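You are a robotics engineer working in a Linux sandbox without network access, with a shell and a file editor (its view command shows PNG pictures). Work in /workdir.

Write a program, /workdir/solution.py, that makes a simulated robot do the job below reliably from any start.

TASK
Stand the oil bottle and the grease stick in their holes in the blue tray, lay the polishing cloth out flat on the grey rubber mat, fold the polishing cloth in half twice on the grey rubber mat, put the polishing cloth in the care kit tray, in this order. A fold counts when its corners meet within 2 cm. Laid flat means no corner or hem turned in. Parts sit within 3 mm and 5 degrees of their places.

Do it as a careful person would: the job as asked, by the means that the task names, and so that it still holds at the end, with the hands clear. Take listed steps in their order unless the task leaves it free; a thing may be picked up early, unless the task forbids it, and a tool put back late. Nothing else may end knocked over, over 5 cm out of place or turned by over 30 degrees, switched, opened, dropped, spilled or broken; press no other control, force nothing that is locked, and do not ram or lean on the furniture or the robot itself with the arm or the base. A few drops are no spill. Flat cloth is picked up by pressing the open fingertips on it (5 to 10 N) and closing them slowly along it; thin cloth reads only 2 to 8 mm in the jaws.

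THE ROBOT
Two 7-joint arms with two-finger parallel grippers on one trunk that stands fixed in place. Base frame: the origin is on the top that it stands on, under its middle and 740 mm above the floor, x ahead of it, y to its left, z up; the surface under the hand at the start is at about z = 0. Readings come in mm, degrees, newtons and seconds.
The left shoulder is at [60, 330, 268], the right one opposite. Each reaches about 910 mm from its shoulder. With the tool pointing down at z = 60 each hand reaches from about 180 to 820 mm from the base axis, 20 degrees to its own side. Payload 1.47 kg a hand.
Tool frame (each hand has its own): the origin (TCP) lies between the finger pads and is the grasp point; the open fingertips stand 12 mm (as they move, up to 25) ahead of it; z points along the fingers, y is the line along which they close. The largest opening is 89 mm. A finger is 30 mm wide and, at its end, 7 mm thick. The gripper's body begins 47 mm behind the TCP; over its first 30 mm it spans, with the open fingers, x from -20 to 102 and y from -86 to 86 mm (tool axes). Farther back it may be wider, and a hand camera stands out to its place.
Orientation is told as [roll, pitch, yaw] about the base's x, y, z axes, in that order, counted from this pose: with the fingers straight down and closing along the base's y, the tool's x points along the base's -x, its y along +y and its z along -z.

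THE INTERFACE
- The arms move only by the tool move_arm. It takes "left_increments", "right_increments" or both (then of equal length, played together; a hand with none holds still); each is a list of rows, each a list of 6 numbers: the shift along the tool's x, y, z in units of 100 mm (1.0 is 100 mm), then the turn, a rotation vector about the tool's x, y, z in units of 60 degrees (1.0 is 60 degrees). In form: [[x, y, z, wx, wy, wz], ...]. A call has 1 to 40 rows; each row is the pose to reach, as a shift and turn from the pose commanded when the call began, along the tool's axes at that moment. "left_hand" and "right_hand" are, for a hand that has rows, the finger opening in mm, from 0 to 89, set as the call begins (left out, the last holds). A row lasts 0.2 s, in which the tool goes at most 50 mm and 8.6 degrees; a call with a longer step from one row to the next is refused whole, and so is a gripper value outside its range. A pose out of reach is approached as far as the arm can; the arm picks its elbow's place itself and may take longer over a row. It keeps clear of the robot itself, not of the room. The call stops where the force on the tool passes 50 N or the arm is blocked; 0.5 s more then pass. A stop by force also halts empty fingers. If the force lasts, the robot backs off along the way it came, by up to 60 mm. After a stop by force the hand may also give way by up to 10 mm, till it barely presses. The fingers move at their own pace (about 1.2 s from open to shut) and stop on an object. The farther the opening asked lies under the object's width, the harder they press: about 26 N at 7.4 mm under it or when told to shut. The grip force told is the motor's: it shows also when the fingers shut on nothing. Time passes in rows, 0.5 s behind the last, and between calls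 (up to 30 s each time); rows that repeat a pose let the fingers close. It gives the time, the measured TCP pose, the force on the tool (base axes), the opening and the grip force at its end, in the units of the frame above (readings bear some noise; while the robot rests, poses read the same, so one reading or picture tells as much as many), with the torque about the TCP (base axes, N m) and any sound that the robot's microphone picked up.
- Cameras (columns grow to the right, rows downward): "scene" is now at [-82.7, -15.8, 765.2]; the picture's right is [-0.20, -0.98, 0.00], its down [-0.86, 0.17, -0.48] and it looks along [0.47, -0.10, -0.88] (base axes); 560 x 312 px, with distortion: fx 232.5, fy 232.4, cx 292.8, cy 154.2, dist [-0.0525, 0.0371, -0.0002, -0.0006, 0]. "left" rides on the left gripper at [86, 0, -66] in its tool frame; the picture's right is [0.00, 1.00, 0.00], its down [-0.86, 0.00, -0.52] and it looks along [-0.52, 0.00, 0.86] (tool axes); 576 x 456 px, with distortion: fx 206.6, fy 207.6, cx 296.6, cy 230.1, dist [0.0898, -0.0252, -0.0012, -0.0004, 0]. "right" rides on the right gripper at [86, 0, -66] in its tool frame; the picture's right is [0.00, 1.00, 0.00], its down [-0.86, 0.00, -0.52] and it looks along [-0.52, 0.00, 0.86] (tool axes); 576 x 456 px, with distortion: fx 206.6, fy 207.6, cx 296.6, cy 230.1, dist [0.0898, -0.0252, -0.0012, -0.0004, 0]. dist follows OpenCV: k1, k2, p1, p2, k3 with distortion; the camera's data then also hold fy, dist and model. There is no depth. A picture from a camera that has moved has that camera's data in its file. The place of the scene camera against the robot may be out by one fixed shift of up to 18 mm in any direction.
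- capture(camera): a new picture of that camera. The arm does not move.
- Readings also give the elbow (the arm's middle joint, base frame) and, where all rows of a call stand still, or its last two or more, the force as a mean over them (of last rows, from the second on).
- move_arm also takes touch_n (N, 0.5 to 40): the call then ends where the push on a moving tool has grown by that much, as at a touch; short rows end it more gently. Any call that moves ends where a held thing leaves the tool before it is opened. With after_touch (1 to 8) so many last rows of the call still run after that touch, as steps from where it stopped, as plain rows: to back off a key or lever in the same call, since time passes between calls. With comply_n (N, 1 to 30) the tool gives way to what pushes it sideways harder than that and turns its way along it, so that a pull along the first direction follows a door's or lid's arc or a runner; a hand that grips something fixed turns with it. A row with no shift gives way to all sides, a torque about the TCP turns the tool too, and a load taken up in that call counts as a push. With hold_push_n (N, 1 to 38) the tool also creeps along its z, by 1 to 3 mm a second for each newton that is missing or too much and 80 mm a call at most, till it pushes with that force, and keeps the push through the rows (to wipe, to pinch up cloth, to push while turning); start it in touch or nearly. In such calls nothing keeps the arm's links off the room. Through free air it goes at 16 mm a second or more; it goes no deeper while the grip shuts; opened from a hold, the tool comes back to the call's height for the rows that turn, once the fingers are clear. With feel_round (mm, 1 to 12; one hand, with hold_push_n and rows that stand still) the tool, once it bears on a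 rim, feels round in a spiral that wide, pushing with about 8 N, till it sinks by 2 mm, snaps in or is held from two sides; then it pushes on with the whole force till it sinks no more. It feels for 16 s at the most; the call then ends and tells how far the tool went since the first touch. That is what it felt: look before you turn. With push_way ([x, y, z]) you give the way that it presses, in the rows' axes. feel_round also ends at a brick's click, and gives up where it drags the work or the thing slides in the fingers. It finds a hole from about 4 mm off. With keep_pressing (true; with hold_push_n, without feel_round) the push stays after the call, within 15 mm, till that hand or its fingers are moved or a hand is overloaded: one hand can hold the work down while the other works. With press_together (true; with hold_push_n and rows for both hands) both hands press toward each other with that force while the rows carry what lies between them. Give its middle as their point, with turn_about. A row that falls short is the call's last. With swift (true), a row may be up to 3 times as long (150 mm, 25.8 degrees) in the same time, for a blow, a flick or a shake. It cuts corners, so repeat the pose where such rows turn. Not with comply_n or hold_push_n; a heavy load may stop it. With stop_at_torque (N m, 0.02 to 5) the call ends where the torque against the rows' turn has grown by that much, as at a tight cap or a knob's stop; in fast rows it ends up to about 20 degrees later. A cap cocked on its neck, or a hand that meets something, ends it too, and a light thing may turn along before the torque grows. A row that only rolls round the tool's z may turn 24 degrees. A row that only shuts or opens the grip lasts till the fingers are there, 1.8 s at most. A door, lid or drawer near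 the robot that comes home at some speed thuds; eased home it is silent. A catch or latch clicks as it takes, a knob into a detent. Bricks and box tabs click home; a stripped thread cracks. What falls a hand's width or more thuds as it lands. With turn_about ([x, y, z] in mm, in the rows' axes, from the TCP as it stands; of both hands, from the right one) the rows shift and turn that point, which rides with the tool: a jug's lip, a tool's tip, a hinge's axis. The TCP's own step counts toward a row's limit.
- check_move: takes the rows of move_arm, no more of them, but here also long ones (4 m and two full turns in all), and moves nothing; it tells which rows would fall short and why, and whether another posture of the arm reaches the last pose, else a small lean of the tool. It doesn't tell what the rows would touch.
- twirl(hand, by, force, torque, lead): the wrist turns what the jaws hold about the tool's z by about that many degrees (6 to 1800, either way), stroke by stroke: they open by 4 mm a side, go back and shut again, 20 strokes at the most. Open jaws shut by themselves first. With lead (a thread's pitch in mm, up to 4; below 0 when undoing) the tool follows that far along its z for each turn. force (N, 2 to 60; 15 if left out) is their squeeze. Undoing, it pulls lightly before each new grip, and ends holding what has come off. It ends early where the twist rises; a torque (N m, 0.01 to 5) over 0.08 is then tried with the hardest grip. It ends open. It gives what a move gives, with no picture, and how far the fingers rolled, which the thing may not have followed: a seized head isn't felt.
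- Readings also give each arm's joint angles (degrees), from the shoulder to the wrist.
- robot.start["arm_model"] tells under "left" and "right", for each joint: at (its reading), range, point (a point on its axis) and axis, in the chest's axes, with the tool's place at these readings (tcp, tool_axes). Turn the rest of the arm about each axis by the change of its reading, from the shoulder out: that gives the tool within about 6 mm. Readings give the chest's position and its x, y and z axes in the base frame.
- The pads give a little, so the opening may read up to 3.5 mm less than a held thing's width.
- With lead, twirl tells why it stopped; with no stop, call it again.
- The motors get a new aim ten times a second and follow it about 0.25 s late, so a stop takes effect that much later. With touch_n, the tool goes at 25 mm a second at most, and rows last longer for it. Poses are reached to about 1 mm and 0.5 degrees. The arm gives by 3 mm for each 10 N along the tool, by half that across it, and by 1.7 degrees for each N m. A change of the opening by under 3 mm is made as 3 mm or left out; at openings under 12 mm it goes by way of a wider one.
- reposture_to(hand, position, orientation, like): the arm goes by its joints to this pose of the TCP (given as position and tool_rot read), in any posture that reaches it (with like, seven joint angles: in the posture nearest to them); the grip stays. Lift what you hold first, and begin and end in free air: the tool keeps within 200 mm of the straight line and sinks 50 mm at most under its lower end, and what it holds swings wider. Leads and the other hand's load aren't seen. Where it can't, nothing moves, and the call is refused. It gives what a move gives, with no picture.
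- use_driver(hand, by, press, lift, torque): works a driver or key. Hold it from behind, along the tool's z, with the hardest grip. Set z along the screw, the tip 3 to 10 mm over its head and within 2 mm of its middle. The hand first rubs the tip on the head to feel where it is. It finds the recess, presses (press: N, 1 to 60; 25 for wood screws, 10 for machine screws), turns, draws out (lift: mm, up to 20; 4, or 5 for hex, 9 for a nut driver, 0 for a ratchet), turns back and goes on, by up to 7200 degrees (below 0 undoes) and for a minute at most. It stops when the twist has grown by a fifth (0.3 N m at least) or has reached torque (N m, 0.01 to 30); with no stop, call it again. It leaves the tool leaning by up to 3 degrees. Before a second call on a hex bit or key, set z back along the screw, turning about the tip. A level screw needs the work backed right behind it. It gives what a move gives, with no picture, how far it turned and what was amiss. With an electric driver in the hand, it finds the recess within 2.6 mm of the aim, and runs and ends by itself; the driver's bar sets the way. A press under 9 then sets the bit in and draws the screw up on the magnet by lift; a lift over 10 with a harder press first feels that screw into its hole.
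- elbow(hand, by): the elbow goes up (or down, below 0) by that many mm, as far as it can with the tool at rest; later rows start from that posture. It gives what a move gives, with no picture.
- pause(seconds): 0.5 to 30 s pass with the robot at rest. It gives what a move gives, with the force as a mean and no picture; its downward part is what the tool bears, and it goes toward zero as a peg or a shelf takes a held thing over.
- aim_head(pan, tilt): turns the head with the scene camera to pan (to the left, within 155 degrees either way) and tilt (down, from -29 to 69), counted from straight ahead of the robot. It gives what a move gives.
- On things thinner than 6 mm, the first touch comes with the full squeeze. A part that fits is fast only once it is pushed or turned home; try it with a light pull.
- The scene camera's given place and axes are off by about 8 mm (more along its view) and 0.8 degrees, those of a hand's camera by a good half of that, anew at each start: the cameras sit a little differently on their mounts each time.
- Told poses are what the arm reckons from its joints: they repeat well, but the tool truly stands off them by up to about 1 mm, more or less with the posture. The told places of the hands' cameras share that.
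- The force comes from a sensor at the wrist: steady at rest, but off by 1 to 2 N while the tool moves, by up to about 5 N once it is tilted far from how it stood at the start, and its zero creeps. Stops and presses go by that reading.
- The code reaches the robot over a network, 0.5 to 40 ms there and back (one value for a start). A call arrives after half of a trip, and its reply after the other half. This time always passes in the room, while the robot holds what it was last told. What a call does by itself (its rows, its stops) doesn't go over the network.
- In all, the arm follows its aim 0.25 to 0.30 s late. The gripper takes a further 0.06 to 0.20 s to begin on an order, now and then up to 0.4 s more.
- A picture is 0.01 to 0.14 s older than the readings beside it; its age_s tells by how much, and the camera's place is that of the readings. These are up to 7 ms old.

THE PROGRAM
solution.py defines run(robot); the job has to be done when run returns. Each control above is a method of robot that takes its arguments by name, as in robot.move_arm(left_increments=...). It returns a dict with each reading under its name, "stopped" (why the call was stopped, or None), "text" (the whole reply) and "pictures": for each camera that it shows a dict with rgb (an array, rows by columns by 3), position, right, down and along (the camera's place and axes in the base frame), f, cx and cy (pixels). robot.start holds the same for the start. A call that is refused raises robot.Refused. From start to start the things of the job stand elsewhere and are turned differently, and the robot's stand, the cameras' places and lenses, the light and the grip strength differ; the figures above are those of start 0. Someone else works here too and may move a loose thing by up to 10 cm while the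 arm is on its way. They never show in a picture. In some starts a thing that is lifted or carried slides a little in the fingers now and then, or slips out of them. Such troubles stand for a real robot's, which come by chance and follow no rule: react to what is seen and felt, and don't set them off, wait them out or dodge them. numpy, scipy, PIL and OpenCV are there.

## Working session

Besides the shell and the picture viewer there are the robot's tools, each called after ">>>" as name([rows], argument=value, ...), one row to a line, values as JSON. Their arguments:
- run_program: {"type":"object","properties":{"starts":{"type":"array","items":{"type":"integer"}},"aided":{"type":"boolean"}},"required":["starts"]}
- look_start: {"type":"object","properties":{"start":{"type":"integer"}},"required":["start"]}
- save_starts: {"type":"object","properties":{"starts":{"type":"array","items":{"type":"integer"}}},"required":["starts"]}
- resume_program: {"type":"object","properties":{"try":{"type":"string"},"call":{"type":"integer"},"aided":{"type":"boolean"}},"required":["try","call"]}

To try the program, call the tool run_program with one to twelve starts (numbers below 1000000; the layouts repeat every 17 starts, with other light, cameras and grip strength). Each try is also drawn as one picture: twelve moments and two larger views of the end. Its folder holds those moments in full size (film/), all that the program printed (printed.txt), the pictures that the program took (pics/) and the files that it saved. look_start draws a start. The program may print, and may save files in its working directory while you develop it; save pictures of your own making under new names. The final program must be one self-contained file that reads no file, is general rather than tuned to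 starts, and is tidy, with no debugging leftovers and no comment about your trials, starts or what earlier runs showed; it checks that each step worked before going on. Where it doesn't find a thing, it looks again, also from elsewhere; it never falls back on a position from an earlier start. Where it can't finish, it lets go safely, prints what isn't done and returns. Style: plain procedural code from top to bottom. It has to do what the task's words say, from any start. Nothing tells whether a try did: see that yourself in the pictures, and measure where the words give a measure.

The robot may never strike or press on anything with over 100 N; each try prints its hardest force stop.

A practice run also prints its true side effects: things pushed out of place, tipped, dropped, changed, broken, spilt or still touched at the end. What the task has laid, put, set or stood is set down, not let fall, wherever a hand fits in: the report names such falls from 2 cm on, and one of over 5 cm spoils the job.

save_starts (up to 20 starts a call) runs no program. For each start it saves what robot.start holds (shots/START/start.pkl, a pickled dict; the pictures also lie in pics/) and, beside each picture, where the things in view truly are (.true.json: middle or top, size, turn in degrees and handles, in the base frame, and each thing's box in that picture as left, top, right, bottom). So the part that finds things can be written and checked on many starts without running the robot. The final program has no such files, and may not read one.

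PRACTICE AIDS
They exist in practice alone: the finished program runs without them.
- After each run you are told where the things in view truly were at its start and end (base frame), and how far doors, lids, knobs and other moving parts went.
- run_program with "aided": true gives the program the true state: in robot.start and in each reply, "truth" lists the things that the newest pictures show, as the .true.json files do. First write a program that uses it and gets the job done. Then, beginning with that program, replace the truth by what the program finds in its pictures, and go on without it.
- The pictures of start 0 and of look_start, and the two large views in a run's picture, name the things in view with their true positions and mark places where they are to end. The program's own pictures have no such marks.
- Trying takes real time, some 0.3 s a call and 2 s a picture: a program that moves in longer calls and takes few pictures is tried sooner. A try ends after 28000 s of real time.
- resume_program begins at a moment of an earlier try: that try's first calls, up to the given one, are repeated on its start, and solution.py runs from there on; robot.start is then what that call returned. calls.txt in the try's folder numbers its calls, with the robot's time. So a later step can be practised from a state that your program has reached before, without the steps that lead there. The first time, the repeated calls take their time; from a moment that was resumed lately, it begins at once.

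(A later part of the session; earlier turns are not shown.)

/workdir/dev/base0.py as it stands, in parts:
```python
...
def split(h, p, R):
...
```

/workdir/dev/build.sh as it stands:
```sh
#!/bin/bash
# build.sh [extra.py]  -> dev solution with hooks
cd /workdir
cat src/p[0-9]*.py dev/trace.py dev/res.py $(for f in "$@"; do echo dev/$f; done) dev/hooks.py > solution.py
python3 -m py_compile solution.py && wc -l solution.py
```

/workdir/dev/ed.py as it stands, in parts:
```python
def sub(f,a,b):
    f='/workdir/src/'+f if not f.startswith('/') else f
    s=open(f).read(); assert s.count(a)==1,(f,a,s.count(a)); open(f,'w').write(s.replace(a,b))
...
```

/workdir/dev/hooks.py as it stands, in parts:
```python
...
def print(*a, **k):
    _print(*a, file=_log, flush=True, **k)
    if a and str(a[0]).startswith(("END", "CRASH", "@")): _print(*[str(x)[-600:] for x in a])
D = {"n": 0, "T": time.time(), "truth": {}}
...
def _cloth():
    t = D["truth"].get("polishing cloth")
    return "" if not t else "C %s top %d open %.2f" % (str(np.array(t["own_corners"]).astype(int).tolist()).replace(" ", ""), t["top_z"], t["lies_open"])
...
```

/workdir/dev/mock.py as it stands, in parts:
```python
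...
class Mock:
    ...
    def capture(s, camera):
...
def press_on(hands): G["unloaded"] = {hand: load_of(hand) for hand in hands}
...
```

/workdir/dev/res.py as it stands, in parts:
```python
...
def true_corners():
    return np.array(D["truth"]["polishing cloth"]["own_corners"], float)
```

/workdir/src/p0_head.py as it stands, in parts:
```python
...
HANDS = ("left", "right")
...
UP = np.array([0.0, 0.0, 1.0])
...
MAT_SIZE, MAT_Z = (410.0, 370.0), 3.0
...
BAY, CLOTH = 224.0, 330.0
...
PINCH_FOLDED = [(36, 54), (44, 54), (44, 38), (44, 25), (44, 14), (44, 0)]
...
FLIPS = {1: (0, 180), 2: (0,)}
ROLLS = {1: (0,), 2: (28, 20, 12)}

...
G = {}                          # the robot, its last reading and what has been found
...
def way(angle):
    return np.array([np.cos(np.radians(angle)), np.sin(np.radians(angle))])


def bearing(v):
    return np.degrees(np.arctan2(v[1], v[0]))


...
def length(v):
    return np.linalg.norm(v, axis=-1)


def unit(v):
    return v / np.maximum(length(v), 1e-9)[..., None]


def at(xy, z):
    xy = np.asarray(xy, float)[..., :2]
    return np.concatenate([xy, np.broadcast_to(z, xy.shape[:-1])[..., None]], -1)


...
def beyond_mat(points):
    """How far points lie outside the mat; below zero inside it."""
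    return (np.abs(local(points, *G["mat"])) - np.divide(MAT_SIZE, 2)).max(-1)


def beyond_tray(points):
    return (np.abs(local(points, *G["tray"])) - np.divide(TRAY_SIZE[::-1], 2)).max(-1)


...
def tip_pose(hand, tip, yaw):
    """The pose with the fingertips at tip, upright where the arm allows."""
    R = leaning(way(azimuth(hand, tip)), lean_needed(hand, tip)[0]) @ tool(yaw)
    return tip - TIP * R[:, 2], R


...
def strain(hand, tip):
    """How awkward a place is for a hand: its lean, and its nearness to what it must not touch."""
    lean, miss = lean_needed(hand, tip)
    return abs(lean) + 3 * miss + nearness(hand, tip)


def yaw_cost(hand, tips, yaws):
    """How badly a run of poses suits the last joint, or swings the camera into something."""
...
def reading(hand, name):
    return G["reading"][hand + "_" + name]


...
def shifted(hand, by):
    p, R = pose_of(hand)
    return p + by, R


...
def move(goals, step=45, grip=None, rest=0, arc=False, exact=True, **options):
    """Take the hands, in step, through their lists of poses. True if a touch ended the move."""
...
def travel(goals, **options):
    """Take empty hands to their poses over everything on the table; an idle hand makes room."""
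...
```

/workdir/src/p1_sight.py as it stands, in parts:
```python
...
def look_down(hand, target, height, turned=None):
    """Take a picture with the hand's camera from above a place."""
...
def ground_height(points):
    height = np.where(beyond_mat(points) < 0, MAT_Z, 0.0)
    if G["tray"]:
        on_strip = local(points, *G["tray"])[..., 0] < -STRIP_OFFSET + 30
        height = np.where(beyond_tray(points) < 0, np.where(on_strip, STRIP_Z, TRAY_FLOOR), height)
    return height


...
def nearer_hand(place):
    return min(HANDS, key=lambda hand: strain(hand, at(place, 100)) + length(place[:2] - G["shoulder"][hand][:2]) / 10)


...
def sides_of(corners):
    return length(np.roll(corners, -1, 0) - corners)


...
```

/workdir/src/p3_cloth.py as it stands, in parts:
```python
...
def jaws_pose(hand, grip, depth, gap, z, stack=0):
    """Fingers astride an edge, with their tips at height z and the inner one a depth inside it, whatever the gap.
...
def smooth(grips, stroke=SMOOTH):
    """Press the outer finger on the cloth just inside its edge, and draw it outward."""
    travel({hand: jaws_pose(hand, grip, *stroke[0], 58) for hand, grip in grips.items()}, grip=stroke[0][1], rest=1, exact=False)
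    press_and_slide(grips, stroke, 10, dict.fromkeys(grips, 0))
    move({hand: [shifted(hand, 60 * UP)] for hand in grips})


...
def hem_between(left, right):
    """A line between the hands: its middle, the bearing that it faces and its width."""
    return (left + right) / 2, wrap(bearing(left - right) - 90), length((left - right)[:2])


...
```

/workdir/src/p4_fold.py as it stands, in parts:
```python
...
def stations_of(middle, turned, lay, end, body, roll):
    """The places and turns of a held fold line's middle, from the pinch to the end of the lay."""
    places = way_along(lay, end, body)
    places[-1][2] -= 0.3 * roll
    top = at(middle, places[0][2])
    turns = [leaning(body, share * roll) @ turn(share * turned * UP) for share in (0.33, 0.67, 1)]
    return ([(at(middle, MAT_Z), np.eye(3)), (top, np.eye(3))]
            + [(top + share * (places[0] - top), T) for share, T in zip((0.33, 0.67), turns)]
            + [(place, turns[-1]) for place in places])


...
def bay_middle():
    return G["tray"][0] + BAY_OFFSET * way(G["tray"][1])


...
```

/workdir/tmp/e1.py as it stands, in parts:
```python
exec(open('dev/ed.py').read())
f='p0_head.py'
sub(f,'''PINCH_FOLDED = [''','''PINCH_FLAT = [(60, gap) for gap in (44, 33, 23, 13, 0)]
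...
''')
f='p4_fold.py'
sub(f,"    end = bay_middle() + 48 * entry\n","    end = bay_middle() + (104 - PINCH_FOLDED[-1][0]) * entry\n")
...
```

```bash
cd /workdir; sed -n 1,215p src/p1_sight.py; cat dev/trace.py dev/res.py dev/hooks.py dev/r1.py; cat dev/sum.py dev/lay.py
```

```text
# ---------------------------------------------------------------- pictures

def camera_frame(picture, mount):
    axes = picture["told_axes"]
    return picture["told_place"] + axes @ mount[:3], axes @ turn(mount[3:])


def prepared(shot, camera):
    """A picture with its camera's mount and colour cast corrected."""
    picture = dict(shot, camera=camera, told_place=np.array(shot["position"], float),
                   told_axes=np.c_[shot["right"], shot["down"], shot["along"]])
    picture["place"], picture["axes"] = camera_frame(picture, G["mount"][camera])
    picture["rgb"] = shot["rgb"].astype(np.float32) * G["gain"][camera].astype(np.float32)
    k1, k2, _, _, k3 = shot["dist"]
    r2 = np.arange(1, 6, 0.05)
    picture["widest"] = r2[np.argmax(np.r_[1 + 3 * k1 * r2 + 5 * k2 * r2 ** 2 + 7 * k3 * r2 ** 3, 0][1:] < 0.2)]
    return picture


def capture(camera):
    return prepared(G["robot"].capture(camera=camera)["pictures"][camera], camera)


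def project(picture, points):
    x, y, z = np.moveaxis((points - picture["place"]) @ picture["axes"], -1, 0)
    x, y = x / np.maximum(z, 1e-3), y / np.maximum(z, 1e-3)
    k1, k2, p1, p2, k3 = picture["dist"]
    seen = x * x + y * y < picture["widest"]
    r2 = np.minimum(x * x + y * y, picture["widest"])
    radial = 1 + r2 * (k1 + r2 * (k2 + r2 * k3))
    column = picture["f"] * (x * radial + 2 * p1 * x * y + p2 * (r2 + 2 * x * x)) + picture["cx"]
    row = picture["fy"] * (y * radial + p1 * (r2 + 2 * y * y) + 2 * p2 * x * y) + picture["cy"]
    return np.where(seen, [row, column], -1e4)


def ramp(value, low, high):
    return np.clip((value - low) / (high - low), 0, 1)


def layer(picture, name):
    """How much each pixel has of a colour, 0 to 1, or its plain brightness."""
    if name not in picture:
        r, g, b = np.moveaxis(cv2.GaussianBlur(picture["rgb"], (0, 0), 0.6), -1, 0)
        total = r + g + b + 30
        plain = ramp((np.maximum(np.maximum(r, g), b) - np.minimum(np.minimum(r, g), b)) / total, 0.11, 0.07)
        picture.update(
            seen=np.ones_like(r), light=(r + g + b) / 3, redness=r,
            green=ramp((g - r) / total, 0.07, 0.12) * ramp((b - g) / total, 0.06, 0.03),
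            grey=plain * ramp(g, 65, 85) * ramp(g, 215, 185),
            white=plain * ramp(g, 80, 120),
            black=ramp(g - r, 22, 12) * ramp(b - r, 25, 15) * ramp(np.maximum(r, g), 115, 85),
            red=ramp((r - g) / total, 0.12, 0.34),
            yellow=ramp((g - b) / total, 0.06, 0.19) * ramp((r - g) / total, 0.24, 0.17) * ramp(r - g, -12, 2),
            blue=ramp((b - r) / total, 0.25, 0.33) * ramp((g - r) / total, 0.10, 0.15) * ramp(b - g, 5, 20),
            sky=ramp((b - g) / total, 0.02, 0.06) * ramp(b, 55, 90)
            * ramp((b - r) / total, 0.06, 0.10) * ramp((b - r) / total, 0.33, 0.26))
    return picture[name]


def colour(picture, name, points):
    return map_coordinates(layer(picture, name), project(picture, points), order=1)


def grid(middle, half, cell):
    steps = np.arange(-half, half + cell / 2, cell)
    return np.stack(np.meshgrid(middle[0] + steps, middle[1] + steps, indexing="ij"), -1)


def look_down(hand, target, height, turned=None):
    """Take a picture with the hand's camera from above a place."""
    if turned is None:
        now = yaw_and_lean(hand, *pose_of(hand))[0]
        turned = np.clip(wrist_turn(hand, target, now), 30, 330)
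        turned = min(turned + np.arange(-180, 181, 30), key=lambda t: abs(t - turned) / 30 + 99 * (not 30 <= t <= 330)
                     + view_cost(hand, target, height, azimuth(hand, target) + SIDE[hand] * t))
    yaw = azimuth(hand, target) + SIDE[hand] * turned
    travel({hand: tip_pose(hand, view_tip(target, height, yaw), yaw)}, grip=89, exact=False)
    return capture(hand)


def view_tip(target, height, yaw):
    return at(target[:2] + (70 - 0.4 * height) * way(yaw), height)


def view_cost(hand, target, height, yaw):
    tip = view_tip(target, height, yaw)
    hindrance = sum(max(260 - length(tip[:2] - 50 * way(yaw) - pose_of(h)[0][:2]), 0) for h in G["holding"])
    return strain(hand, tip) / 3 + yaw_cost(hand, [tip], [yaw]) + hindrance / 5


def survey():
    travel({})
    G["survey"] = capture("scene")
    return G["survey"]


def search_pictures(hands, first=None):
    """Pictures for a search: where the thing was last, from the head, then from all over the table."""
    if first is not None:
        yield look_down(min(hands, key=lambda hand: strain(hand, at(first, 280))), first, 280)
    yield survey()
    for angle, hand in itertools.product((-10, -45, 30), hands):
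        yield look_down(hand, G["shoulder"][hand][:2] + 400 * way(SIDE[hand] * angle), 300)
    yield look_down("left", G["shoulder"]["left"][:2] + 620 * way(-5), 280)


def best_rectangle(picture, middle, half, z, size, bands, cell, angles):
    """The rectangle that best shows each colour in its band, which is counted outward from the edge."""
    ground = grid(middle, half, cell)
    maps = [colour(picture, name, at(ground, z)).astype(np.float32) for name, _, _ in bands]
    stamp = grid((0, 0), cell * np.ceil((length(size) / 2 + 30) / cell), cell)
    best = (-1, None, None)
    for angle in angles:
        outside = (np.abs(local(stamp, (0, 0), angle)) - np.divide(size, 2)).max(-1)
        score = 0
        for image, (_, inner, outer) in zip(maps, bands):
            band = ramp(outside, inner - cell / 2, inner + cell / 2) * ramp(outside, outer + cell / 2, outer - cell / 2)
            score += cv2.filter2D(image, -1, np.float32(band / band.sum()), borderType=cv2.BORDER_CONSTANT)
        if score.max() / len(bands) > best[0]:
            best = (score.max() / len(bands), ground.reshape(-1, 2)[score.argmax()], float(angle))
    return best


# ---------------------------------------------------------------- the mat, and the cameras' mounts

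def rough_mat(picture, middle, half):
    bands = [("grey", -400, -6), ("grey", -22, -6), ("green", 4, 16)]
    return best_rectangle(picture, middle, half, MAT_Z, MAT_SIZE, bands, 5, range(0, 180, 2))


def mat_edges(picture, middle, angle):
    """Sight lines, in camera axes, to points on the mat's edges, and the side each belongs to."""
    across = np.arange(-18, 18.1, 0.25)
    points, sides = [], []
    for side in range(4):
        out, along = way(angle + 90 * side), way(angle + 90 * side + 90)
        for s in np.linspace(-0.46, 0.46, 40) * MAT_SIZE[1 - side % 2]:
            line = at(middle + s * along + np.outer(MAT_SIZE[side % 2] / 2 + across, out), MAT_Z)
            pixels = project(picture, line).T
            pixel = np.clip(36 / max(length(pixels[-1] - pixels[0]), 1e-3) / 0.25, 2, 14)
            slope = gaussian_filter1d(colour(picture, "redness", line), 0.7 * pixel, order=1)
            k = int(np.argmin(slope))
            inside, outside = k - int(3 * pixel), k + int(3 * pixel)
            if inside < 0 or outside >= len(line) or colour(picture, "seen", line).min() < 1:
                continue
            if colour(picture, "grey", line[[inside]]) > 0.8 and colour(picture, "green", line[[outside]]) > 0.8:
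                points.append(line[k])
                sides.append(side)
    return unit((np.reshape(points, (-1, 3)) - picture["place"]) @ picture["axes"]), np.array(sides, int)


def fit_mat(pictures, middle, angle):
    """Fit the mat's place and the cameras' mounts together to the edges in several pictures."""
    cameras = sorted({picture["camera"] for picture in pictures})

    def mount(x, camera):
        return x[3 + 6 * cameras.index(camera):][:6]

    def misses(x):
        out = [mount(x, camera) / np.repeat([25, 1.5] if camera == "scene" else [6, 0.7], 3) for camera in cameras]
        for picture, (rays, sides) in zip(pictures, edges):
            place, axes = camera_frame(picture, mount(x, picture["camera"]))
            rays = rays @ axes.T
            distance = (MAT_Z - place[2]) / rays[:, 2]
            hit = place[:2] + distance[:, None] * rays[:, :2]
            off = ((hit - x[:2]) * way(x[2] + 90 * sides).T).sum(1) - np.take(MAT_SIZE, sides % 2) / 2
            out.append(off * -rays[:, 2] * picture["f"] / distance / 0.5)
        return np.concatenate(out)

    x = np.r_[middle, angle, np.concatenate([G["mount"][camera] for camera in cameras])]
    for _ in range(3):
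        for picture in pictures:
            picture["place"], picture["axes"] = camera_frame(picture, mount(x, picture["camera"]))
        edges = [mat_edges(picture, x[:2], x[2]) for picture in pictures]
        x = least_squares(misses, x, loss="soft_l1").x
    if sum(len(sides) for _, sides in edges) < 50 * len(cameras) or np.median(np.abs(misses(x))) > 1:
        raise RuntimeError("the mat's edges were not seen well")
    G["mount"].update({camera: mount(x, camera) for camera in cameras})
    G["mat"] = (x[:2], x[2])


def balance(picture, middle):
    """Take the mat's grey as the camera's measure of colour."""
    spots = at(grid(middle, 150, 15).reshape(-1, 2), MAT_Z)
    pixels = project(picture, spots[colour(picture, "grey", spots) > 0.8]).round().astype(int)
    if pixels.shape[1] > 20:
        G["gain"][picture["camera"]] *= np.array([130, 135, 140]) / np.median(picture["rgb"][tuple(pixels)], 0)


def find_mat():
    for first in search_pictures(HANDS):
        score, first_middle, angle = rough_mat(first, (400, 100), 650)
        if score > 0.62:
            break
    else:
        raise RuntimeError("the mat was not found")
    pictures, middle = [], first_middle
    for hand in ("right", "left"):
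        pictures.append(look_down(hand, middle, 310, 130))
        _, middle, angle = rough_mat(pictures[-1], middle, 330)
        balance(pictures[-1], middle)
        corners = [middle + a * 150 * way(angle) + b * 130 * way(angle + 90) for a in (-1, 1) for b in (-1, 1)]
        corners.sort(key=lambda corner: abs(length(corner - G["shoulder"][hand][:2]) - 460))
        pictures += [look_down(hand, corners[0], 210, 40), look_down(hand, corners[1], 130, 220)]
    if first["camera"] == "scene":
        balance(first, first_middle)
        G["mount"]["scene"][:3] += first["told_axes"].T @ at(middle - first_middle, 0)
        pictures.append(first)
    fit_mat(pictures, middle, angle)


# ---------------------------------------------------------------- the tray

def fit_hole(picture, near, radius, reach):
    """The best round rim of this radius near a place, dark inside: its contrast and its middle."""
open_trace = "find_mat find_tray held_offset find_part relay_part insert_part stow_part tip_near smooth pinch_corners close_on in_reach pinch_edge drag_out trail_out plan_relay lay_flat shake_out stretch plan_fold fold hem_ahead edge_middle flatten stow_cloth pinch_top draw_into_bay on_one_level".split()

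def resume(robot):
    """rebuild G from the saved picture nearest before this moment"""
    import glob
    t, best = robot.start["t"], None
    for folder in FOLDERS:
        for f in sorted(glob.glob("/workdir/runs/%s/v*.pkl" % folder))[::-1]:
            d = pickle.load(open(f, "rb"))
            if abs(d["reading"]["t"] - t) < 0.25 and length(np.subtract(d["reading"]["left_position"], robot.start["left_position"])) < 2 \
               and length(np.subtract(d["reading"]["right_position"], robot.start["right_position"])) < 2:
                best = f; break
            if d["reading"]["t"] < t - 1: break
        if best: break
    print("@ resumed", best)
    D["pic"] = d["pic"]; G.update(d["G"]); G.update(robot=robot, reading=robot.start); G["survey"]["rgb"] = G["survey"]["rgb"].astype(np.float32); D["truth"].update({k: v for k, v in d["all"].items() if k not in D["truth"]})
def true_corners():
    return np.array(D["truth"]["polishing cloth"]["own_corners"], float)

# ================= dev hooks (not part of the final program) =================
import pickle, time, inspect, sys, traceback
np.set_printoptions(precision=1, suppress=True, linewidth=220, legacy="1.25")
_print, _log = print, open("log.txt", "w")
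def print(*a, **k):
    _print(*a, file=_log, flush=True, **k)
    if a and str(a[0]).startswith(("END", "CRASH", "@")): _print(*[str(x)[-600:] for x in a])
D = {"n": 0, "T": time.time(), "truth": {}}
_SKIP = {"play", "move", "stay", "_w", "_move_arm", "_capture", "capture", "travel_together", "press_and_slide", "work_pressed", "<module>", "run", "<lambda>", "<genexpr>", "<listcomp>"}
def _who(k=3):
    f, out = sys._getframe(1), []
    while f and len(out) < k:
        if f.f_code.co_name not in _SKIP and f.f_globals is globals(): out.append(f.f_code.co_name)
        f = f.f_back
    return out
def _note(r):
    for t in r.get("truth") or []: D["truth"][t["name"] + ("" if "centre" in t or t["name"] != "care kit tray" else " bay")] = t
def _cloth():
    t = D["truth"].get("polishing cloth")
    return "" if not t else "C %s top %d open %.2f" % (str(np.array(t["own_corners"]).astype(int).tolist()).replace(" ", ""), t["top_z"], t["lies_open"])
def _parts():
    return " ".join("%s %s t%s" % (n[0], np.array(D["truth"][n]["centre"]).astype(int), D["truth"][n].get("tilt")) for n in ("rail oil bottle", "grease stick") if n in D["truth"])
def _fmt(v):
    if isinstance(v, dict): return "{" + ", ".join("%s: %s" % (k, _fmt(x)) for k, x in v.items()) + "}" if "rgb" not in v and "outline" not in v else "<>"
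    if isinstance(v, (list, tuple)): return "(" + ", ".join(_fmt(x) for x in v[:10]) + ")"
    if isinstance(v, np.ndarray): return str(v) if v.size <= 8 else "<%s>" % (v.shape,)
    if isinstance(v, (float, np.floating)): return "%.2f" % v
    return str(v)
class _Robot:
    def __init__(s, r): s.r = r; s.start = r.start; s.Refused = r.Refused; _note(r.start)
    def __getattr__(s, k): return getattr(s.r, k)
    def move_arm(s, **kw):
        r = s.r.move_arm(**kw); _note(r)
        line = "  %.1f %s" % (r["t"], "<".join(_who(2)))
        for h in HANDS:
            if h + "_increments" in kw:
                line += " | %s %s %s F%s g%.1f/%.0f" % (h[0], np.array(r[h + "_position"]), np.array(r[h + "_tool_rot"]).round().astype(int), np.array(r[h + "_contact_force"]).round().astype(int), r[h + "_finger_gap"], r[h + "_grasp_force"])
        who = _who(9)
        print(line, (r["stopped"] or "")[:90], _parts() if any("part" in w for w in who) else _cloth() if "travel" not in who else "")
        if "short" in r["text"] or "could not" in r["text"]: print("     TEXT", [l for l in r["text"].split("\n") if "short" in l or "could not" in l], r["left_joint angles"], r["right_joint angles"])
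        return r
    def capture(s, camera):
        r = s.r.capture(camera=camera); _note(r); D["n"] += 1
        name = "v%03d_%s_%s" % (D["n"], camera[0], "-".join(w for w in _who(4) if w not in ("look_down", "search_pictures"))[:30])
        keep = {k: v for k, v in G.items() if k not in ("robot", "reading", "tray picture")}
        if "survey" in keep: keep["survey"] = {k: v.astype(np.uint8) if k == "rgb" else v for k, v in keep["survey"].items() if k == "rgb" or np.size(v) < 100}
        pickle.dump(dict(pic=r["pictures"][camera], cam=camera, truth=r.get("truth"), all=dict(D["truth"]), G=keep, reading={k: v for k, v in G["reading"].items() if k not in ("pictures", "arm_model")}), open(name + ".pkl", "wb"))
        print("  PIC", name)
        return r
def _trace(*names):
    for name in names:
        if name not in globals(): continue
        def make(f, name):
            def _w(*a, **k):
                T = time.process_time()
                try: out = f(*a, **k)
                except RuntimeError as e:
                    print("!!", name, "raised", e); raise
                print(">>", name, _fmt(a), "->", _fmt(out), "(cpu %.1f, real %.0f)" % (time.process_time() - T, time.time() - D["T"]))
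                return out
            return _w
        globals()[name] = make(globals()[name], name)
_run = run
def run(robot):
    try: _run(_Robot(robot))
    except SystemError: print("@ out of time")
    except Exception: print("CRASH", traceback.format_exc())
    print("END", _cloth(), _parts(), "real %.0f" % (time.time() - D["T"]))
_trace(*open_trace)
FOLDERS = ["084_start4"]
_cr = close_ridge
def close_ridge(grips):
    _cr(grips); G["grips"] = grips; capture("left")
def run(robot):
    resume(robot)
    fold(1); fold(2); stow_cloth(); peek()
# sum.py run [starts] -> the story of each start
import sys,glob,re
for f in sorted(glob.glob('/workdir/runs/%s_start*/log.txt'%sys.argv[1]),key=lambda f:int(re.findall(r'start(\d+)',f)[0])):
    s=re.findall(r'start(\d+)',f)[0]
    if len(sys.argv)>2 and s not in sys.argv[2:]: continue
    out=[]
    for l in open(f):
        l=l.rstrip()
        if l.startswith('# FLAT?'): continue
        if l.startswith('#c'): out.append(l[3:].replace(' ',':')); continue
        if l.startswith(('# shaken','# relaid')): out.append('%s%s'%(l[2],re.findall(r'open \d(\.\d+)',l)[0] if ' open 1' not in l else '1.0'))
        elif l.startswith('#'): out.append('\n   '+re.sub(r' +',' ',re.sub(r' C \[\[.*?\]\]','',l[2:])))
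        elif l.startswith(('Trouble','Not done','While','CRASH','@')): out.append('[%s]'%l.replace('Trouble: the ','')[:70])
    print('==',s,' '.join(out))
# lay.py folders -> per-layer offsets (x toward hems of the last fold, y toward the loose side) after each fold and after the draw
import re,sys,glob,numpy as np
def nums(s): return np.array([float(x) for x in re.findall(r'-?\d+\.?\d*',s)])
def C(l): return nums(re.findall(r'C (\[\[.*?\]\])',l)[0]).reshape(4,3)
def P(l,h): return nums(re.findall(r'\| %s \[(.*?)\]'%h,l)[0])
def unit(v): return v/np.linalg.norm(v)
def perp(l): v=unit((P(l,'l')-P(l,'r'))[:2]); return np.array([v[1],-v[0]])
def fmt(c,x,y,order):
    q=np.c_[c[:,:2]@x,c[:,:2]@y]; q-=q[order].mean(0)
    return ' '.join('(%3.0f %3.0f z%2.0f)'%(*q[k],c[k,2]) for k in order)+' =%2.0f'%max(np.linalg.norm(c[a]-c[b]) for a in order for b in order), q[order]
S2,S3=[],[]
for r in sys.argv[1:]:
  for f in sorted(glob.glob('/workdir/runs/%s/log.txt'%r),key=lambda f:int(re.findall(r'start(\d+)',f)[0])):
    L=open(f).read().split('\n'); name=f.split('/')[-2].replace('_start',':'); top1=None
    for k,l in enumerate(L):
        if l.startswith('# FOLD'):
            up=[x for x in L[:k] if '<take_up' in x][-1]; lay=[x for x in L[:k] if '<lay_down' in x and '| r' in x]; end=lay[-2]; c=C(l)
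            n=perp(end); side=np.sign((c[:,:2].mean(0)-(P(end,'l')+P(end,'r'))[:2]/2)@n); body=side*n
            top=side*(C(up)[:,:2]-(P(up,'l')+P(up,'r'))[:2]/2)@perp(up)>0
            if l.startswith('# FOLD1'):
                top1=top; t=np.array([-body[1],body[0]]); out=[]
                for e in (1,-1):
                    ks=np.argsort(e*c[:,:2]@t)[2:]; ks=ks[np.argsort(top[ks])]; d=c[ks[1]]-c[ks[0]]
                    out.append('T-B (%3.0f out %3.0f) zB%2.0f zT%2.0f'%(d[:2]@body,e*d[:2]@t,c[ks[0],2],c[ks[1],2]))
                print(name,'F1',' | '.join(out))
            elif top1 is not None:
                rank=np.where(top,np.where(top1,3,2),np.where(top1,0,1)); order=list(np.argsort(rank))
                t=np.array([-body[1],body[0]]); loose=np.sign((c[:,:2].mean(0)-(P(end,'l')+P(end,'r'))[:2]/2)@t); y=loose*t
                s,q2=fmt(c,body,y,order); print(name,'   F2',s,'roll %.0f'%abs(nums(re.findall(r'\| r \[.*?\] \[(.*?)\]',end)[0])[0]))
                if np.abs(q2).max()<14: S2.append(q2)
        if l.startswith('# DRAWN'):
            x=-unit(np.array([1,1.])) if 'start3/' not in f else np.array([0,-1.]); s,q=fmt(C(l),x,loose*np.array([-x[1],x[0]]),order); print(name,'   DR',s)
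            if np.abs(q2).max()<14: S3.append(q-q2)
np.set_printoptions(precision=1,suppress=True)
for n,S in (('F2',S2),('draw change',S3)):
    if S: print(n,len(S),'mean',np.mean(S,0).tolist().__repr__() if 0 else np.mean(S,0).ravel(),'sd',np.std(S,0).ravel())
```

```bash
cd /workdir; python3 dev/lay.py '084_start*' '086_start*'
```

```text
084:1 F1 T-B (  3 out -11) zB 4 zT 4 | T-B (  7 out   4) zB 5 zT17
084:4 F1 T-B ( 13 out  -4) zB 4 zT 4 | T-B ( 32 out  26) zB10 zT23
084:4    F2 (  2   1 z 4) (-12 -10 z 6) (  6  19 z17) (  3 -11 z16) =36 roll 28
084:4    DR (  7  -0 z 5) ( -8 -11 z 7) (  8   5 z14) ( -7   6 z14) =24
084:5 F1 T-B (  6 out  -7) zB 4 zT 8 | T-B (  4 out   6) zB 4 zT 5
084:5    F2 ( -9  64 z 6) (-23 -106 z 4) ( 47 -26 z 4) (-14  68 z11) =174 roll 28
084:6 F1 T-B (  3 out   2) zB 5 zT 7 | T-B (  4 out  -3) zB 4 zT 4
084:6    F2 ( -9   3 z 5) (  1   2 z 8) (  5  -3 z 9) (  4  -1 z10) =16 roll 28
084:6    DR ( -3   0 z 7) (  3   1 z10) (  6  -4 z13) ( -6   3 z10) =14
084:8 F1 T-B (  6 out   5) zB 4 zT 7 | T-B (  3 out  -2) zB 4 zT 5
084:8    F2 ( -9  -2 z 4) (  3   3 z 6) (  4  -3 z 9) (  2   2 z12) =14 roll 28
084:8    DR (  1  -4 z 6) (  4   2 z 8) (  6  -5 z11) (-10   7 z14) =20
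084:9 F1 T-B (  1 out  -6) zB 6 zT12 | T-B (  6 out   3) zB 4 zT 7
084:9    F2 ( -5  -4 z 4) (  1   1 z11) (  5   8 z15) ( -1  -5 z18) =18 roll 28
084:9    DR ( -2  -2 z 5) (  3  -0 z12) (  4   7 z16) ( -4  -4 z19) =16
084:11 F1 T-B (  4 out   8) zB 4 zT 8 | T-B ( 13 out  -6) zB10 zT 4
084:11    F2 ( -9   0 z 4) (  1  -1 z 4) (  6   7 z 9) (  3  -5 z14) =17 roll 28
084:11    DR ( -8   1 z 6) (  5  -4 z 5) (  8   3 z11) ( -6  -1 z15) =17
084:12 F1 T-B (  0 out  -1) zB 4 zT10 | T-B ( 18 out   5) zB 8 zT 8
084:12    F2 ( -7  -0 z 6) (  5   1 z10) (  7   0 z11) ( -5  -1 z16) =14 roll 28
084:12    DR ( -7   3 z 6) (  7   0 z14) (  8  -1 z15) ( -7  -2 z15) =18
084:13 F1 T-B (  2 out   6) zB 4 zT 5 | T-B (  5 out  -5) zB 8 zT13
084:13    F2 ( -7  -1 z 4) (  3  10 z 4) (  6  -1 z 6) ( -3  -7 z12) =20 roll 28
084:13    DR ( -6   1 z 5) (  7   8 z 5) (  9  -4 z 7) (-10  -6 z13) =23
084:14 F1 T-B (  6 out   7) zB 4 zT 4 | T-B (  5 out -12) zB 8 zT10
084:14    F2 (-20 -11 z 6) (  6  17 z 4) ( 10  -5 z 5) (  5  -0 z 7) =38 roll 28
084:14    DR (-21  -3 z 7) ( 10  16 z 5) ( 10 -15 z 7) (  1   1 z18) =36
084:15 F1 T-B (  2 out  -6) zB 8 zT 7 | T-B (  6 out   7) zB 4 zT14
086:17 F1 T-B (  0 out   1) zB 4 zT 5 | T-B (  3 out   4) zB13 zT18
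086:17    F2 (-11   5 z 4) (  5  -2 z 4) (  8   0 z 8) ( -2  -3 z10) =20 roll 28
086:17    DR (-10   4 z 5) (  8  -4 z 5) ( 10  -2 z14) ( -8   1 z10) =22
086:18 F1 T-B (  7 out  -3) zB12 zT14 | T-B (  2 out   1) zB 4 zT 5
086:18    F2 ( -4  -3 z 5) (  4   3 z 7) (  2   4 z14) ( -2  -4 z19) =15 roll 28
086:18    DR (  1  -6 z 6) (  6   1 z 8) (  5   1 z13) (-12   4 z22) =23
086:19 F1 T-B (  1 out  -2) zB 4 zT 5 | T-B (  5 out   1) zB 8 zT11
086:19    F2 ( -1  -9 z 4) (  1   4 z 4) (  2  11 z 5) ( -2  -7 z10) =20 roll 28
086:19    DR ( -4  -7 z 5) ( -1   4 z 5) (  1  11 z 7) (  3  -8 z11) =19
086:22 F1 T-B (  1 out  -2) zB 8 zT 8 | T-B (  9 out  -0) zB12 zT10
086:22    F2 ( -8   2 z 5) (  3  -2 z 4) (  6   7 z 9) ( -2  -6 z 9) =15 roll 28
086:22    DR ( -8   2 z 6) (  2   0 z 5) (  4   6 z12) (  2  -8 z 9) =15
086:24 F1 T-B (  3 out  -9) zB 4 zT 4 | T-B (  1 out   4) zB 7 zT16
086:24    F2 ( -4  -6 z 4) (  2   5 z 4) (  7   6 z 5) ( -6  -6 z10) =18 roll 28
086:24    DR ( -2   0 z 5) (  1   7 z 7) (  3   7 z 9) ( -2 -13 z12) =21
086:27 F1 T-B (  0 out  -2) zB 4 zT27 | T-B (  8 out  -1) zB 7 zT 7
086:27    F2 ( -4  -5 z 4) (  1   3 z 9) (  4   6 z10) ( -0  -3 z16) =15 roll 29
086:27    DR ( -5  -4 z 5) (  0   2 z 9) (  1   7 z11) (  4  -6 z20) =18
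086:30 F1 T-B ( -5 out -17) zB 4 zT24 | T-B (  6 out   6) zB 4 zT12
086:30    F2 ( -4   4 z 4) (  2   2 z 4) (  5   8 z 5) ( -4 -13 z29) =33 roll 28
086:30    DR ( -1   2 z 5) (  8  -0 z 9) ( 10   6 z 9) (-17  -8 z28) =36
086:31 F1 T-B (  5 out  -7) zB 4 zT 7 | T-B (  3 out   5) zB 6 zT 8
086:31    F2 ( -9   3 z 5) (  5  -0 z 4) (  6  10 z 4) ( -3 -12 z 9) =24 roll 28
086:31    DR (-10   3 z10) (  7  -0 z16) (  8   7 z21) ( -5 -10 z16) =23
086:32 F1 T-B (  3 out  -5) zB 4 zT 5 | T-B (  0 out   4) zB 4 zT 6
086:32    F2 ( -3  -7 z 4) (  1   2 z 5) (  4   9 z 8) ( -2  -3 z10) =18 roll 28
086:32    DR ( -2  -4 z 5) ( -1   2 z 6) (  1   7 z 9) (  1  -6 z11) =13
086:33 F1 T-B (  7 out  -4) zB 4 zT 6 | T-B ( -2 out   8) zB 4 zT 4
086:33    F2 ( -9   0 z 4) (  6   1 z 4) ( 11  -6 z 5) ( -8   4 z11) =22 roll 28
086:33    DR ( -3  -2 z 5) (  7  -1 z 6) ( 14  -7 z 8) (-18  10 z10) =36
F2 16 mean [-6.3 -1.3  2.7  1.9  5.5  3.9 -1.9 -4.5] sd [2.9 3.9 1.8 2.9 2.2 5.  2.9 4.3]
draw change 16 mean [ 1.9  0.6  1.5 -0.8  0.7 -1.4 -4.1  1.6] sd [3.3 2.5 2.1 1.3 2.4 1.2 6.1 4. ]
```

```bash
cd /workdir; cat > tmp/e2.py <<'EOF'
exec(open('dev/ed.py').read())
sub('p4_fold.py',"    places[-1][2] -= 0.3 * roll\n","    if roll:\n        places[-1][2] = MAT_Z + 4 + 25 * way(roll)[1]\n")
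sub('p0_head.py',"2: (28, 20, 12)}","2: (42, 35, 28, 20)}")
EOF
python3 tmp/e2.py
cat > dev/x5.py <<'EOF'
LIMIT = 640
import os
START = int(os.getcwd().split("start")[-1]) if "start" in os.getcwd().split("/")[-1] else None
def _after(name, text, then=None):
    f = globals()[name]
    def _w(*a, **k):
        if G["reading"]["t"] > LIMIT and name in ("shake_out", "lay_again"): raise SystemError("time")
        out = f(*a, **k)
        print(text(*a), "t%.0f" % G["reading"]["t"], _cloth())
        if then: then()
        return out
    globals()[name] = _w
_after("shake_out", lambda *a: "# shaken")
_after("lay_again", lambda *a: "# relaid")
_after("lies_spread", lambda c: "# FLAT? " + ("none" if c is None else "%s mat %.0f" % (sides_of(c).round(), beyond_mat(c).max())))
_cs = corner_seen
def corner_seen(picture, corner, inward):
    q, fault = _cs(picture, corner, inward); c = true_corners(); k = length(c[:, :2] - q).argmin()
    print("#c %d f%.0f(%.0f,z%.0f)" % (k, fault, length(c[k, :2] - q), c[k, 2]))
    return q, fault
_after("flatten", lambda: "# FLAT sides %s z %s" % (sides_of(true_corners()).round(), true_corners()[:, 2]))
_pl = play
def play(*a, **k):
    s = _pl(*a, **k)
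    if s and "touch_n" not in k and "left the tool" not in s: print("# STOP", s[:120], reading("left", "joint angles"), reading("right", "joint angles"))
    return s
_ld = lay_down
def lay_down(grips, stations):
    centre, facing, _ = hem_between(*map(fingertips, HANDS)); ahead = (true_corners()[:, :2] - centre[:2]) @ way(facing)
    _ld(grips, stations)
    body = unit((stations[4][0] - stations[-1][0])[:2]); side = np.sign(body @ way(hem_between(*map(fingertips, HANDS))[1]))
    G["tops"] = G.get("tops", [])[-1:] + [side * ahead > 0]
    G["roll"] = np.degrees(np.arccos(stations[-1][1][2, 2]))
def layers_true():
    t1, t2 = G["tops"]; return true_corners()[np.argsort(np.where(t2, np.where(t1, 3, 2), np.where(t1, 0, 1)))]
def frame():
    c = true_corners(); mid = np.array(D["truth"]["polishing cloth"]["centre"][:2]); across = way(bearing(G["body"]) + 90)
    return np.array([G["body"], np.sign((c[:, :2].mean(0) - mid) @ across) * across])
def offs():
    c = layers_true(); l = (c[:, :2] - c[:3, :2].mean(0)) @ frame().T
    return " ".join("(%3.0f %3.0f z%2.0f)" % (*p, z) for p, z in zip(l, c[:, 2])) + " max %.0f" % max(length(a - b) for a in c for b in c)
def say(what): print("# " + what, offs(), "t%.0f" % G["reading"]["t"], _cloth())
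def fold1_text():
    c, top = true_corners(), G["tops"][-1]; t = way(bearing(G["body"]) + 90); out = []
    for e in (1, -1):
        ks = np.argsort(e * c[:, :2] @ t)[2:]; ks = ks[np.argsort(top[ks])]; d = c[ks[1]] - c[ks[0]]
        out.append("T-B (%3.0f out %3.0f) zB%2.0f zT%2.0f" % (d[:2] @ G["body"], e * d[:2] @ t, c[ks[0], 2], c[ks[1], 2]))
    return " | ".join(out)
_after("fold", lambda n: "# FOLD1 " + fold1_text() if n == 1 else "# FOLD2 r%.0f " % G["roll"] + offs())

def peek_side(tag):
    body, loose = frame(); corner = true_corners()[:, :2].mean(0); in_tray = beyond_tray(corner) < 60
    best = None
    for inward in (unit(-body - loose), -body):
        tip = at(corner - 10 * inward - 15 * loose * (inward @ body < -0.9), 95 if in_tray else 55)
        for hand in HANDS:
            cost = strain(hand, tip) + yaw_cost(hand, [tip], [bearing(inward)]) + 10 * (inward @ body < -0.9)
            if best is None or cost < best[0]: best = (cost, hand, tip, bearing(inward))
    cost, hand, tip, yaw = best
    if cost < 45:
        travel({hand: tip_pose(hand, tip, yaw)}, grip=89, exact=False); G["tag"] = tag; capture(hand)
def peek_top(tag):
    body, loose = frame(); spot = true_corners()[:, :2].mean(0) - 20 * (body + loose); G["tag"] = tag
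    look_down(nearer_hand(spot), spot, 115)
def peeks(tag):
    peek_side(tag); peek_top(tag)

def finger_choice(spot, direction):
    return min(itertools.product(HANDS, bearing(direction) + np.array([-90, 90])),
               key=lambda c: strain(c[0], at(spot, MAT_Z)) + yaw_cost(c[0], [at(spot, MAT_Z)], [c[1]]))
def wipe(spot, stroke):
    hand, yaw = finger_choice(spot, stroke)
    smooth({hand: (spot + stroke, -unit(stroke), yaw)}, [(10 + s, 20) for s in np.linspace(length(stroke), 0, 2 + int(length(stroke) / 8))])
def pat(corner, body, loose):
    edge = corner - 13 * loose
    hand, yaw = finger_choice(edge, body); grip = (edge, -body, yaw); z = ground_height(edge - 30 * body)
    travel({hand: jaws_pose(hand, grip, 50, 0, 62)}, grip=0, rest=1, exact=False)
    move({hand: [jaws_pose(hand, grip, depth, 0, z + h) for depth, h in ((50, 35), (40, 18), (22, 13), (11, 10))]}, step=15, rest=1)
    press_on([hand])
    move({hand: [shifted(hand, 60 * UP)]})
def wipe_top_layer(corners):
    peeks("fold2")
    F = frame(); c = layers_true()[:, :2] @ F.T
    need = np.clip(c[:3].max(0) - (0, 4) - c[3], 0, 20)
    if length(need) > 2:
        wipe((c[3] - 45) @ F, (need + 3.5 * unit(need)) @ F)
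        say("WIPED %s" % need.round())
    if true_corners()[:, 2].max() > 12:
        pat(layers_true()[3, :2], *F); say("PATTED")
    peek_top("wiped")
    G["loose"] = None
def VARIANT():
    return int(G["robot"].start["right_position"][0] * 10) if START is None else START
_dib = draw_into_bay
def draw_into_bay(edge, inward):
    deep = VARIANT() % 2
    PINCH_FOLDED[:] = [(34, 62), (45, 62), (56, 62), (56, 46), (56, 32), (56, 18), (56, 0)] if deep else [(36, 54), (48, 54), (48, 40), (48, 27), (48, 14), (48, 0)]
    G["drawing"] = True
    _dib(edge, inward)
    G["drawing"] = False
    say("DRAWN %s" % ("deep" if deep else "shallow"))
    peeks("drawn")
    F = frame(); c = (layers_true()[:, :2] - bay_middle()) @ F.T
    short = c[:3, 0].max() - c[3, 0]
    print("# in bay", c.round().tolist(), "loose to strip" if F[1] @ way(G["tray"][1]) < 0 else "loose away", "tray", D["truth"]["care kit tray"]["centre"])
    if 7 < short < 40:
        y = c[:, 1].min() - 22
        if VARIANT() // 2 % 2 and short > 11:
            edge = bay_middle() + np.array([c[:3, 0].max(), y]) @ F; hand, yaw = finger_choice(edge, F[0])
            gaps = np.linspace(short + 9, 13, 2 + int(short / 9))
            grips = {hand: (edge, -F[0], yaw)}
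            smooth(grips, [(5 + gap, gap) for gap in gaps]); say("PINWIPE")
        else:
            wipe(bay_middle() + np.array([c[3, 0] - 32, y]) @ F, (BAY / 2 - c[3, 0] - 1) * F[0]); say("WALLWIPE")
        print("# in bay", ((layers_true()[:, :2] - bay_middle()) @ F.T).round().tolist(), "tray", D["truth"]["care kit tray"]["centre"])
    c = (layers_true()[:, :2] - bay_middle()) @ F.T
    if np.ptp(true_corners()[:, 2]) > 7:
        pat(bay_middle() + np.minimum(c[3], BAY / 2 - 8) @ F, *F); say("PATTED")
    peek_top("end")
_tu = take_up
def take_up(hands):
    if G.get("drawing"): say("pinched g%.1f" % reading("left", "finger_gap")); G["tag"] = "pinched"; capture("left")
    _tu(hands)
    if G.get("drawing"): print("#c gap%.1f" % reading("left", "finger_gap"))
_after("stow_cloth", lambda: "# STOWED")
EOF
dev/build.sh x5.py; cat tmp/t4.py; cat dev/mock.py; ls runs/086_start17 | head -8; head -3 runs/086_start17/log.txt; python3 - <<'EOF'
import pickle,glob
f=sorted(glob.glob('/workdir/runs/086_start17/v*.pkl'))[-1]
d=pickle.load(open(f,'rb')); print(d['all'].keys()); print(d['all']['care kit tray']); print(d['all']['polishing cloth'])
EOF
```

```text
2037 solution.py
exec(open('/workdir/dev/mock.py').read())
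for f in 'ABC':
    Mock(f); G['folds']=None; G['cloth']=None; M.update(cloth=rect(np.array([200,-150]),10,220,200),taut=[350,350]+[280]*20); M['verbose']=False
    T=time.time()
    flatten(); print(corners_of(find_cloth()[1]), time.time()-T)
    lay_again(*plan_relay(*find_cloth()))
    fold(1); fold(2); print(time.time()-T); stow_cloth(); let_go()
# offline smoke test: kinematic robot, flat-shaded pictures, scripted cloth polygon in M["cloth"]
exec(open('/workdir/dev/load.py').read())
M = {"verbose": False}
class Mock:
    class Refused(Exception): pass
    def __init__(s, folder):
        s.start = shot(0)[0]; begin(s); G['robot'] = s; G['holding'] = {}
        mat, tray = {'A': ((491, 4, 45), (745, 245, -45)), 'B': ((421, 4, 45), (675, 245, -45)), 'C': ((295, 200, 90), (304, 550, 0))}[folder]
        G.update({'mat': (np.array(mat[:2], float), mat[2]), 'tray': (np.array(tray[:2], float), tray[2]), 'hole end': {'oil bottle': -1, 'grease stick': 1}})
        G['survey'] = prepared(shot({'A': 0, 'B': 1, 'C': 3}[folder])[0]['pictures']['scene'], 'scene')
        G['mount'] = {c: np.zeros(6) for c in G['mount']}; G['gain'] = {c: np.ones(3) for c in G['gain']}
        G['stowed'] = {n: hole_of(n) for n in PARTS}; s.r = dict(s.start, stopped=None); s.rays = {}
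    def move_arm(s, **k):
        r = dict(s.r, stopped=None); G['reading'] = s.r
        for h in HANDS:
            rows = k.get(h + '_increments')
            if not rows: continue
            rows = np.array(rows); assert len(rows) <= 40
            p, R = pose_of(h)
            ps = [(p, R)] + [(p + R @ x[:3] * 100, R @ turn(x[3:] * 60)) for x in rows]
            st = np.array([increment(a, b) for a, b in zip(ps, ps[1:])])
            assert length(st[:, :3]).max() < 0.5 and length(st[:, 3:]).max() * 60 < 8.6, st
            if 'touch_n' in k: ps = ps[:-1]; r['stopped'] = 'touch'
            if 'touch_n' in k and len(k.get('right_increments', [])) and len(k.get('left_increments', [])):
                ps = [(at((p[0], SIDE[h] * M['taut'].pop(0) / 2), p[2]), R)]
            p, R = ps[-1]
            if 'hold_push_n' in k: p = at(p, 28)
            over = max(overreach(h, *x) for x in ps)
            r[h + '_position'] = p; r[h + '_tool_rot'] = Rotation.from_matrix(R @ TOOL_DOWN).as_euler('xyz', degrees=True)
            r[h + '_joint angles'] = [0] * 6 + [wrist_turn(h, p, r[h + '_tool_rot'][2]) - 180]
            if h + '_hand' in k: r[h + '_finger_gap'] = max(k[h + '_hand'], M.get('gap', 4.5))
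            if M['verbose'] or over > 5: print(sys._getframe(3).f_code.co_name, h[0], p.round(), r[h + '_tool_rot'].round(), 'J7 %.0f' % r[h + '_joint angles'][6], 'OVER %.0f' % over if over > 5 else '')
        s.r = r
        return r
    def capture(s, camera):
        pic = dict(s.start['pictures'][camera])
        if camera != 'scene':
            p, R = pose_of(camera)
            pic.update(position=p + R @ [86, 0, -66], right=R[:, 1], down=R @ [-.857, 0, -.515], along=R @ [-.515, 0, .857])
        H, W = pic['rgb'].shape[:2]
        if camera not in s.rays:
            uv = np.stack(np.meshgrid(np.arange(W), np.arange(H)), -1).reshape(-1, 1, 2).astype(float)
            xy = cv2.undistortPoints(uv, np.array([[pic['f'], 0, pic['cx']], [0, pic['fy'], pic['cy']], [0, 0, 1]]), np.array(pic['dist'])).reshape(H, W, 2)
            s.rays[camera] = at(xy, 1)
        ray = s.rays[camera] @ np.array([pic['right'], pic['down'], pic['along']])
        hit = np.array(pic['position'])[:2] + ray[..., :2] * ((4 - pic['position'][2]) / np.minimum(ray[..., 2:], -1e-3))
        rgb = np.zeros((H, W, 3), np.uint8) + np.uint8([35, 85, 70])
        rgb[beyond_mat(hit) < 0] = (130, 135, 140); rgb[beyond_tray(hit) < 0] = (20, 70, 150)
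        poly = np.array(M['cloth'], float); poly = poly[::1 if area(poly) > 0 else -1]
        inside = np.all([(hit - a) @ ((b - a)[::-1] * (-1, 1)) > 0 for a, b in zip(poly, np.roll(poly, -1, 0))], 0)
        rgb[inside] = (190, 160, 40)
        return {'pictures': {camera: dict(pic, rgb=rgb)}}
def after(name, f):
    g = globals()[name]
    def w(*a, **k):
        out = g(*a, **k); f(out, *a); return out
    globals()[name] = w
def rect(middle, angle, a, b): return [middle + i * a / 2 * way(angle) + j * b / 2 * way(angle + 90) for i, j in ((1, 1), (-1, 1), (-1, -1), (1, -1))]
def _drag(out, hand):
    p = fingertips(hand)[:2]; e = unit(out - p); n = e[::-1] * (-1, 1)
    M['cloth'] = [p, p + 280 * e + 70 * n, p + 370 * e, p + 280 * e - 70 * n]
def _trail(out, w):
    l, r = (fingertips(h)[:2] for h in HANDS); M['cloth'] = [l, r, r + 290 * out[1] + 150 * unit(l - r)]
after('drag_out', _drag); after('trail_out', _trail)
after('lay_flat', lambda *a: M.update(cloth=rect(*G['mat'], 330, 330)))

def press_on(hands): G["unloaded"] = {hand: load_of(hand) for hand in hands}
def in_reach(goals): return True
def hem_ahead(*a): return 0
def find_tray(): pass
after('fold', lambda out, n: M.update(cloth=rect(G['cloth'], bearing(G['body']), 165, 330 / n)))
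after('draw_into_bay', lambda *a: M.update(cloth=rect(G['cloth'], bearing(G['body']), 165, 165)))
calls.txt
film
film.png
log.txt
pics
printed.txt
solution.py
v001_s_survey-find_mat-worked.pkl
  3.2 move_arm<travel | l [404.5 490.6 299.9] [ 0  0 85] F[0 0 0] g88.9/0 | r [ 404.  -490.6  300.5] [ 0  0 49] F[0 0 0] g88.9/0  
  PIC v001_s_survey-find_mat-worked
  10.7 move_arm<travel | r [495.2  63.9 336.1] [  0   0 -92] F[0 0 0] g88.9/0  
dict_keys(['rail oil bottle', 'grease stick', 'polishing cloth', 'grey rubber mat', 'care kit tray bay', 'care kit tray', 'spare bearing bin', 'ball bearing', 'parts box'])
{'name': 'care kit tray', 'centre': [748.0, 244.0, 15.0], 'size': [234.0, 294.0, 30.0], 'yaw': 45.0, 'tilt': 0, 'foot_top_z': [0.0, 30.0]}
{'name': 'polishing cloth', 'centre': [754.0, 208.0, 7.0], 'corners': [[872.0, 212.0, 9.0], [764.0, 321.0, 19.0], [637.0, 196.0, 14.0], [764.0, 95.0, 5.0]], 'top_z': 27.0, 'own_corners': [[646.0, 214.0, 5.0], [647.0, 211.0, 10.0], [637.0, 196.0, 14.0], [639.0, 196.0, 5.0]], 'lies_open': 0.27}
```

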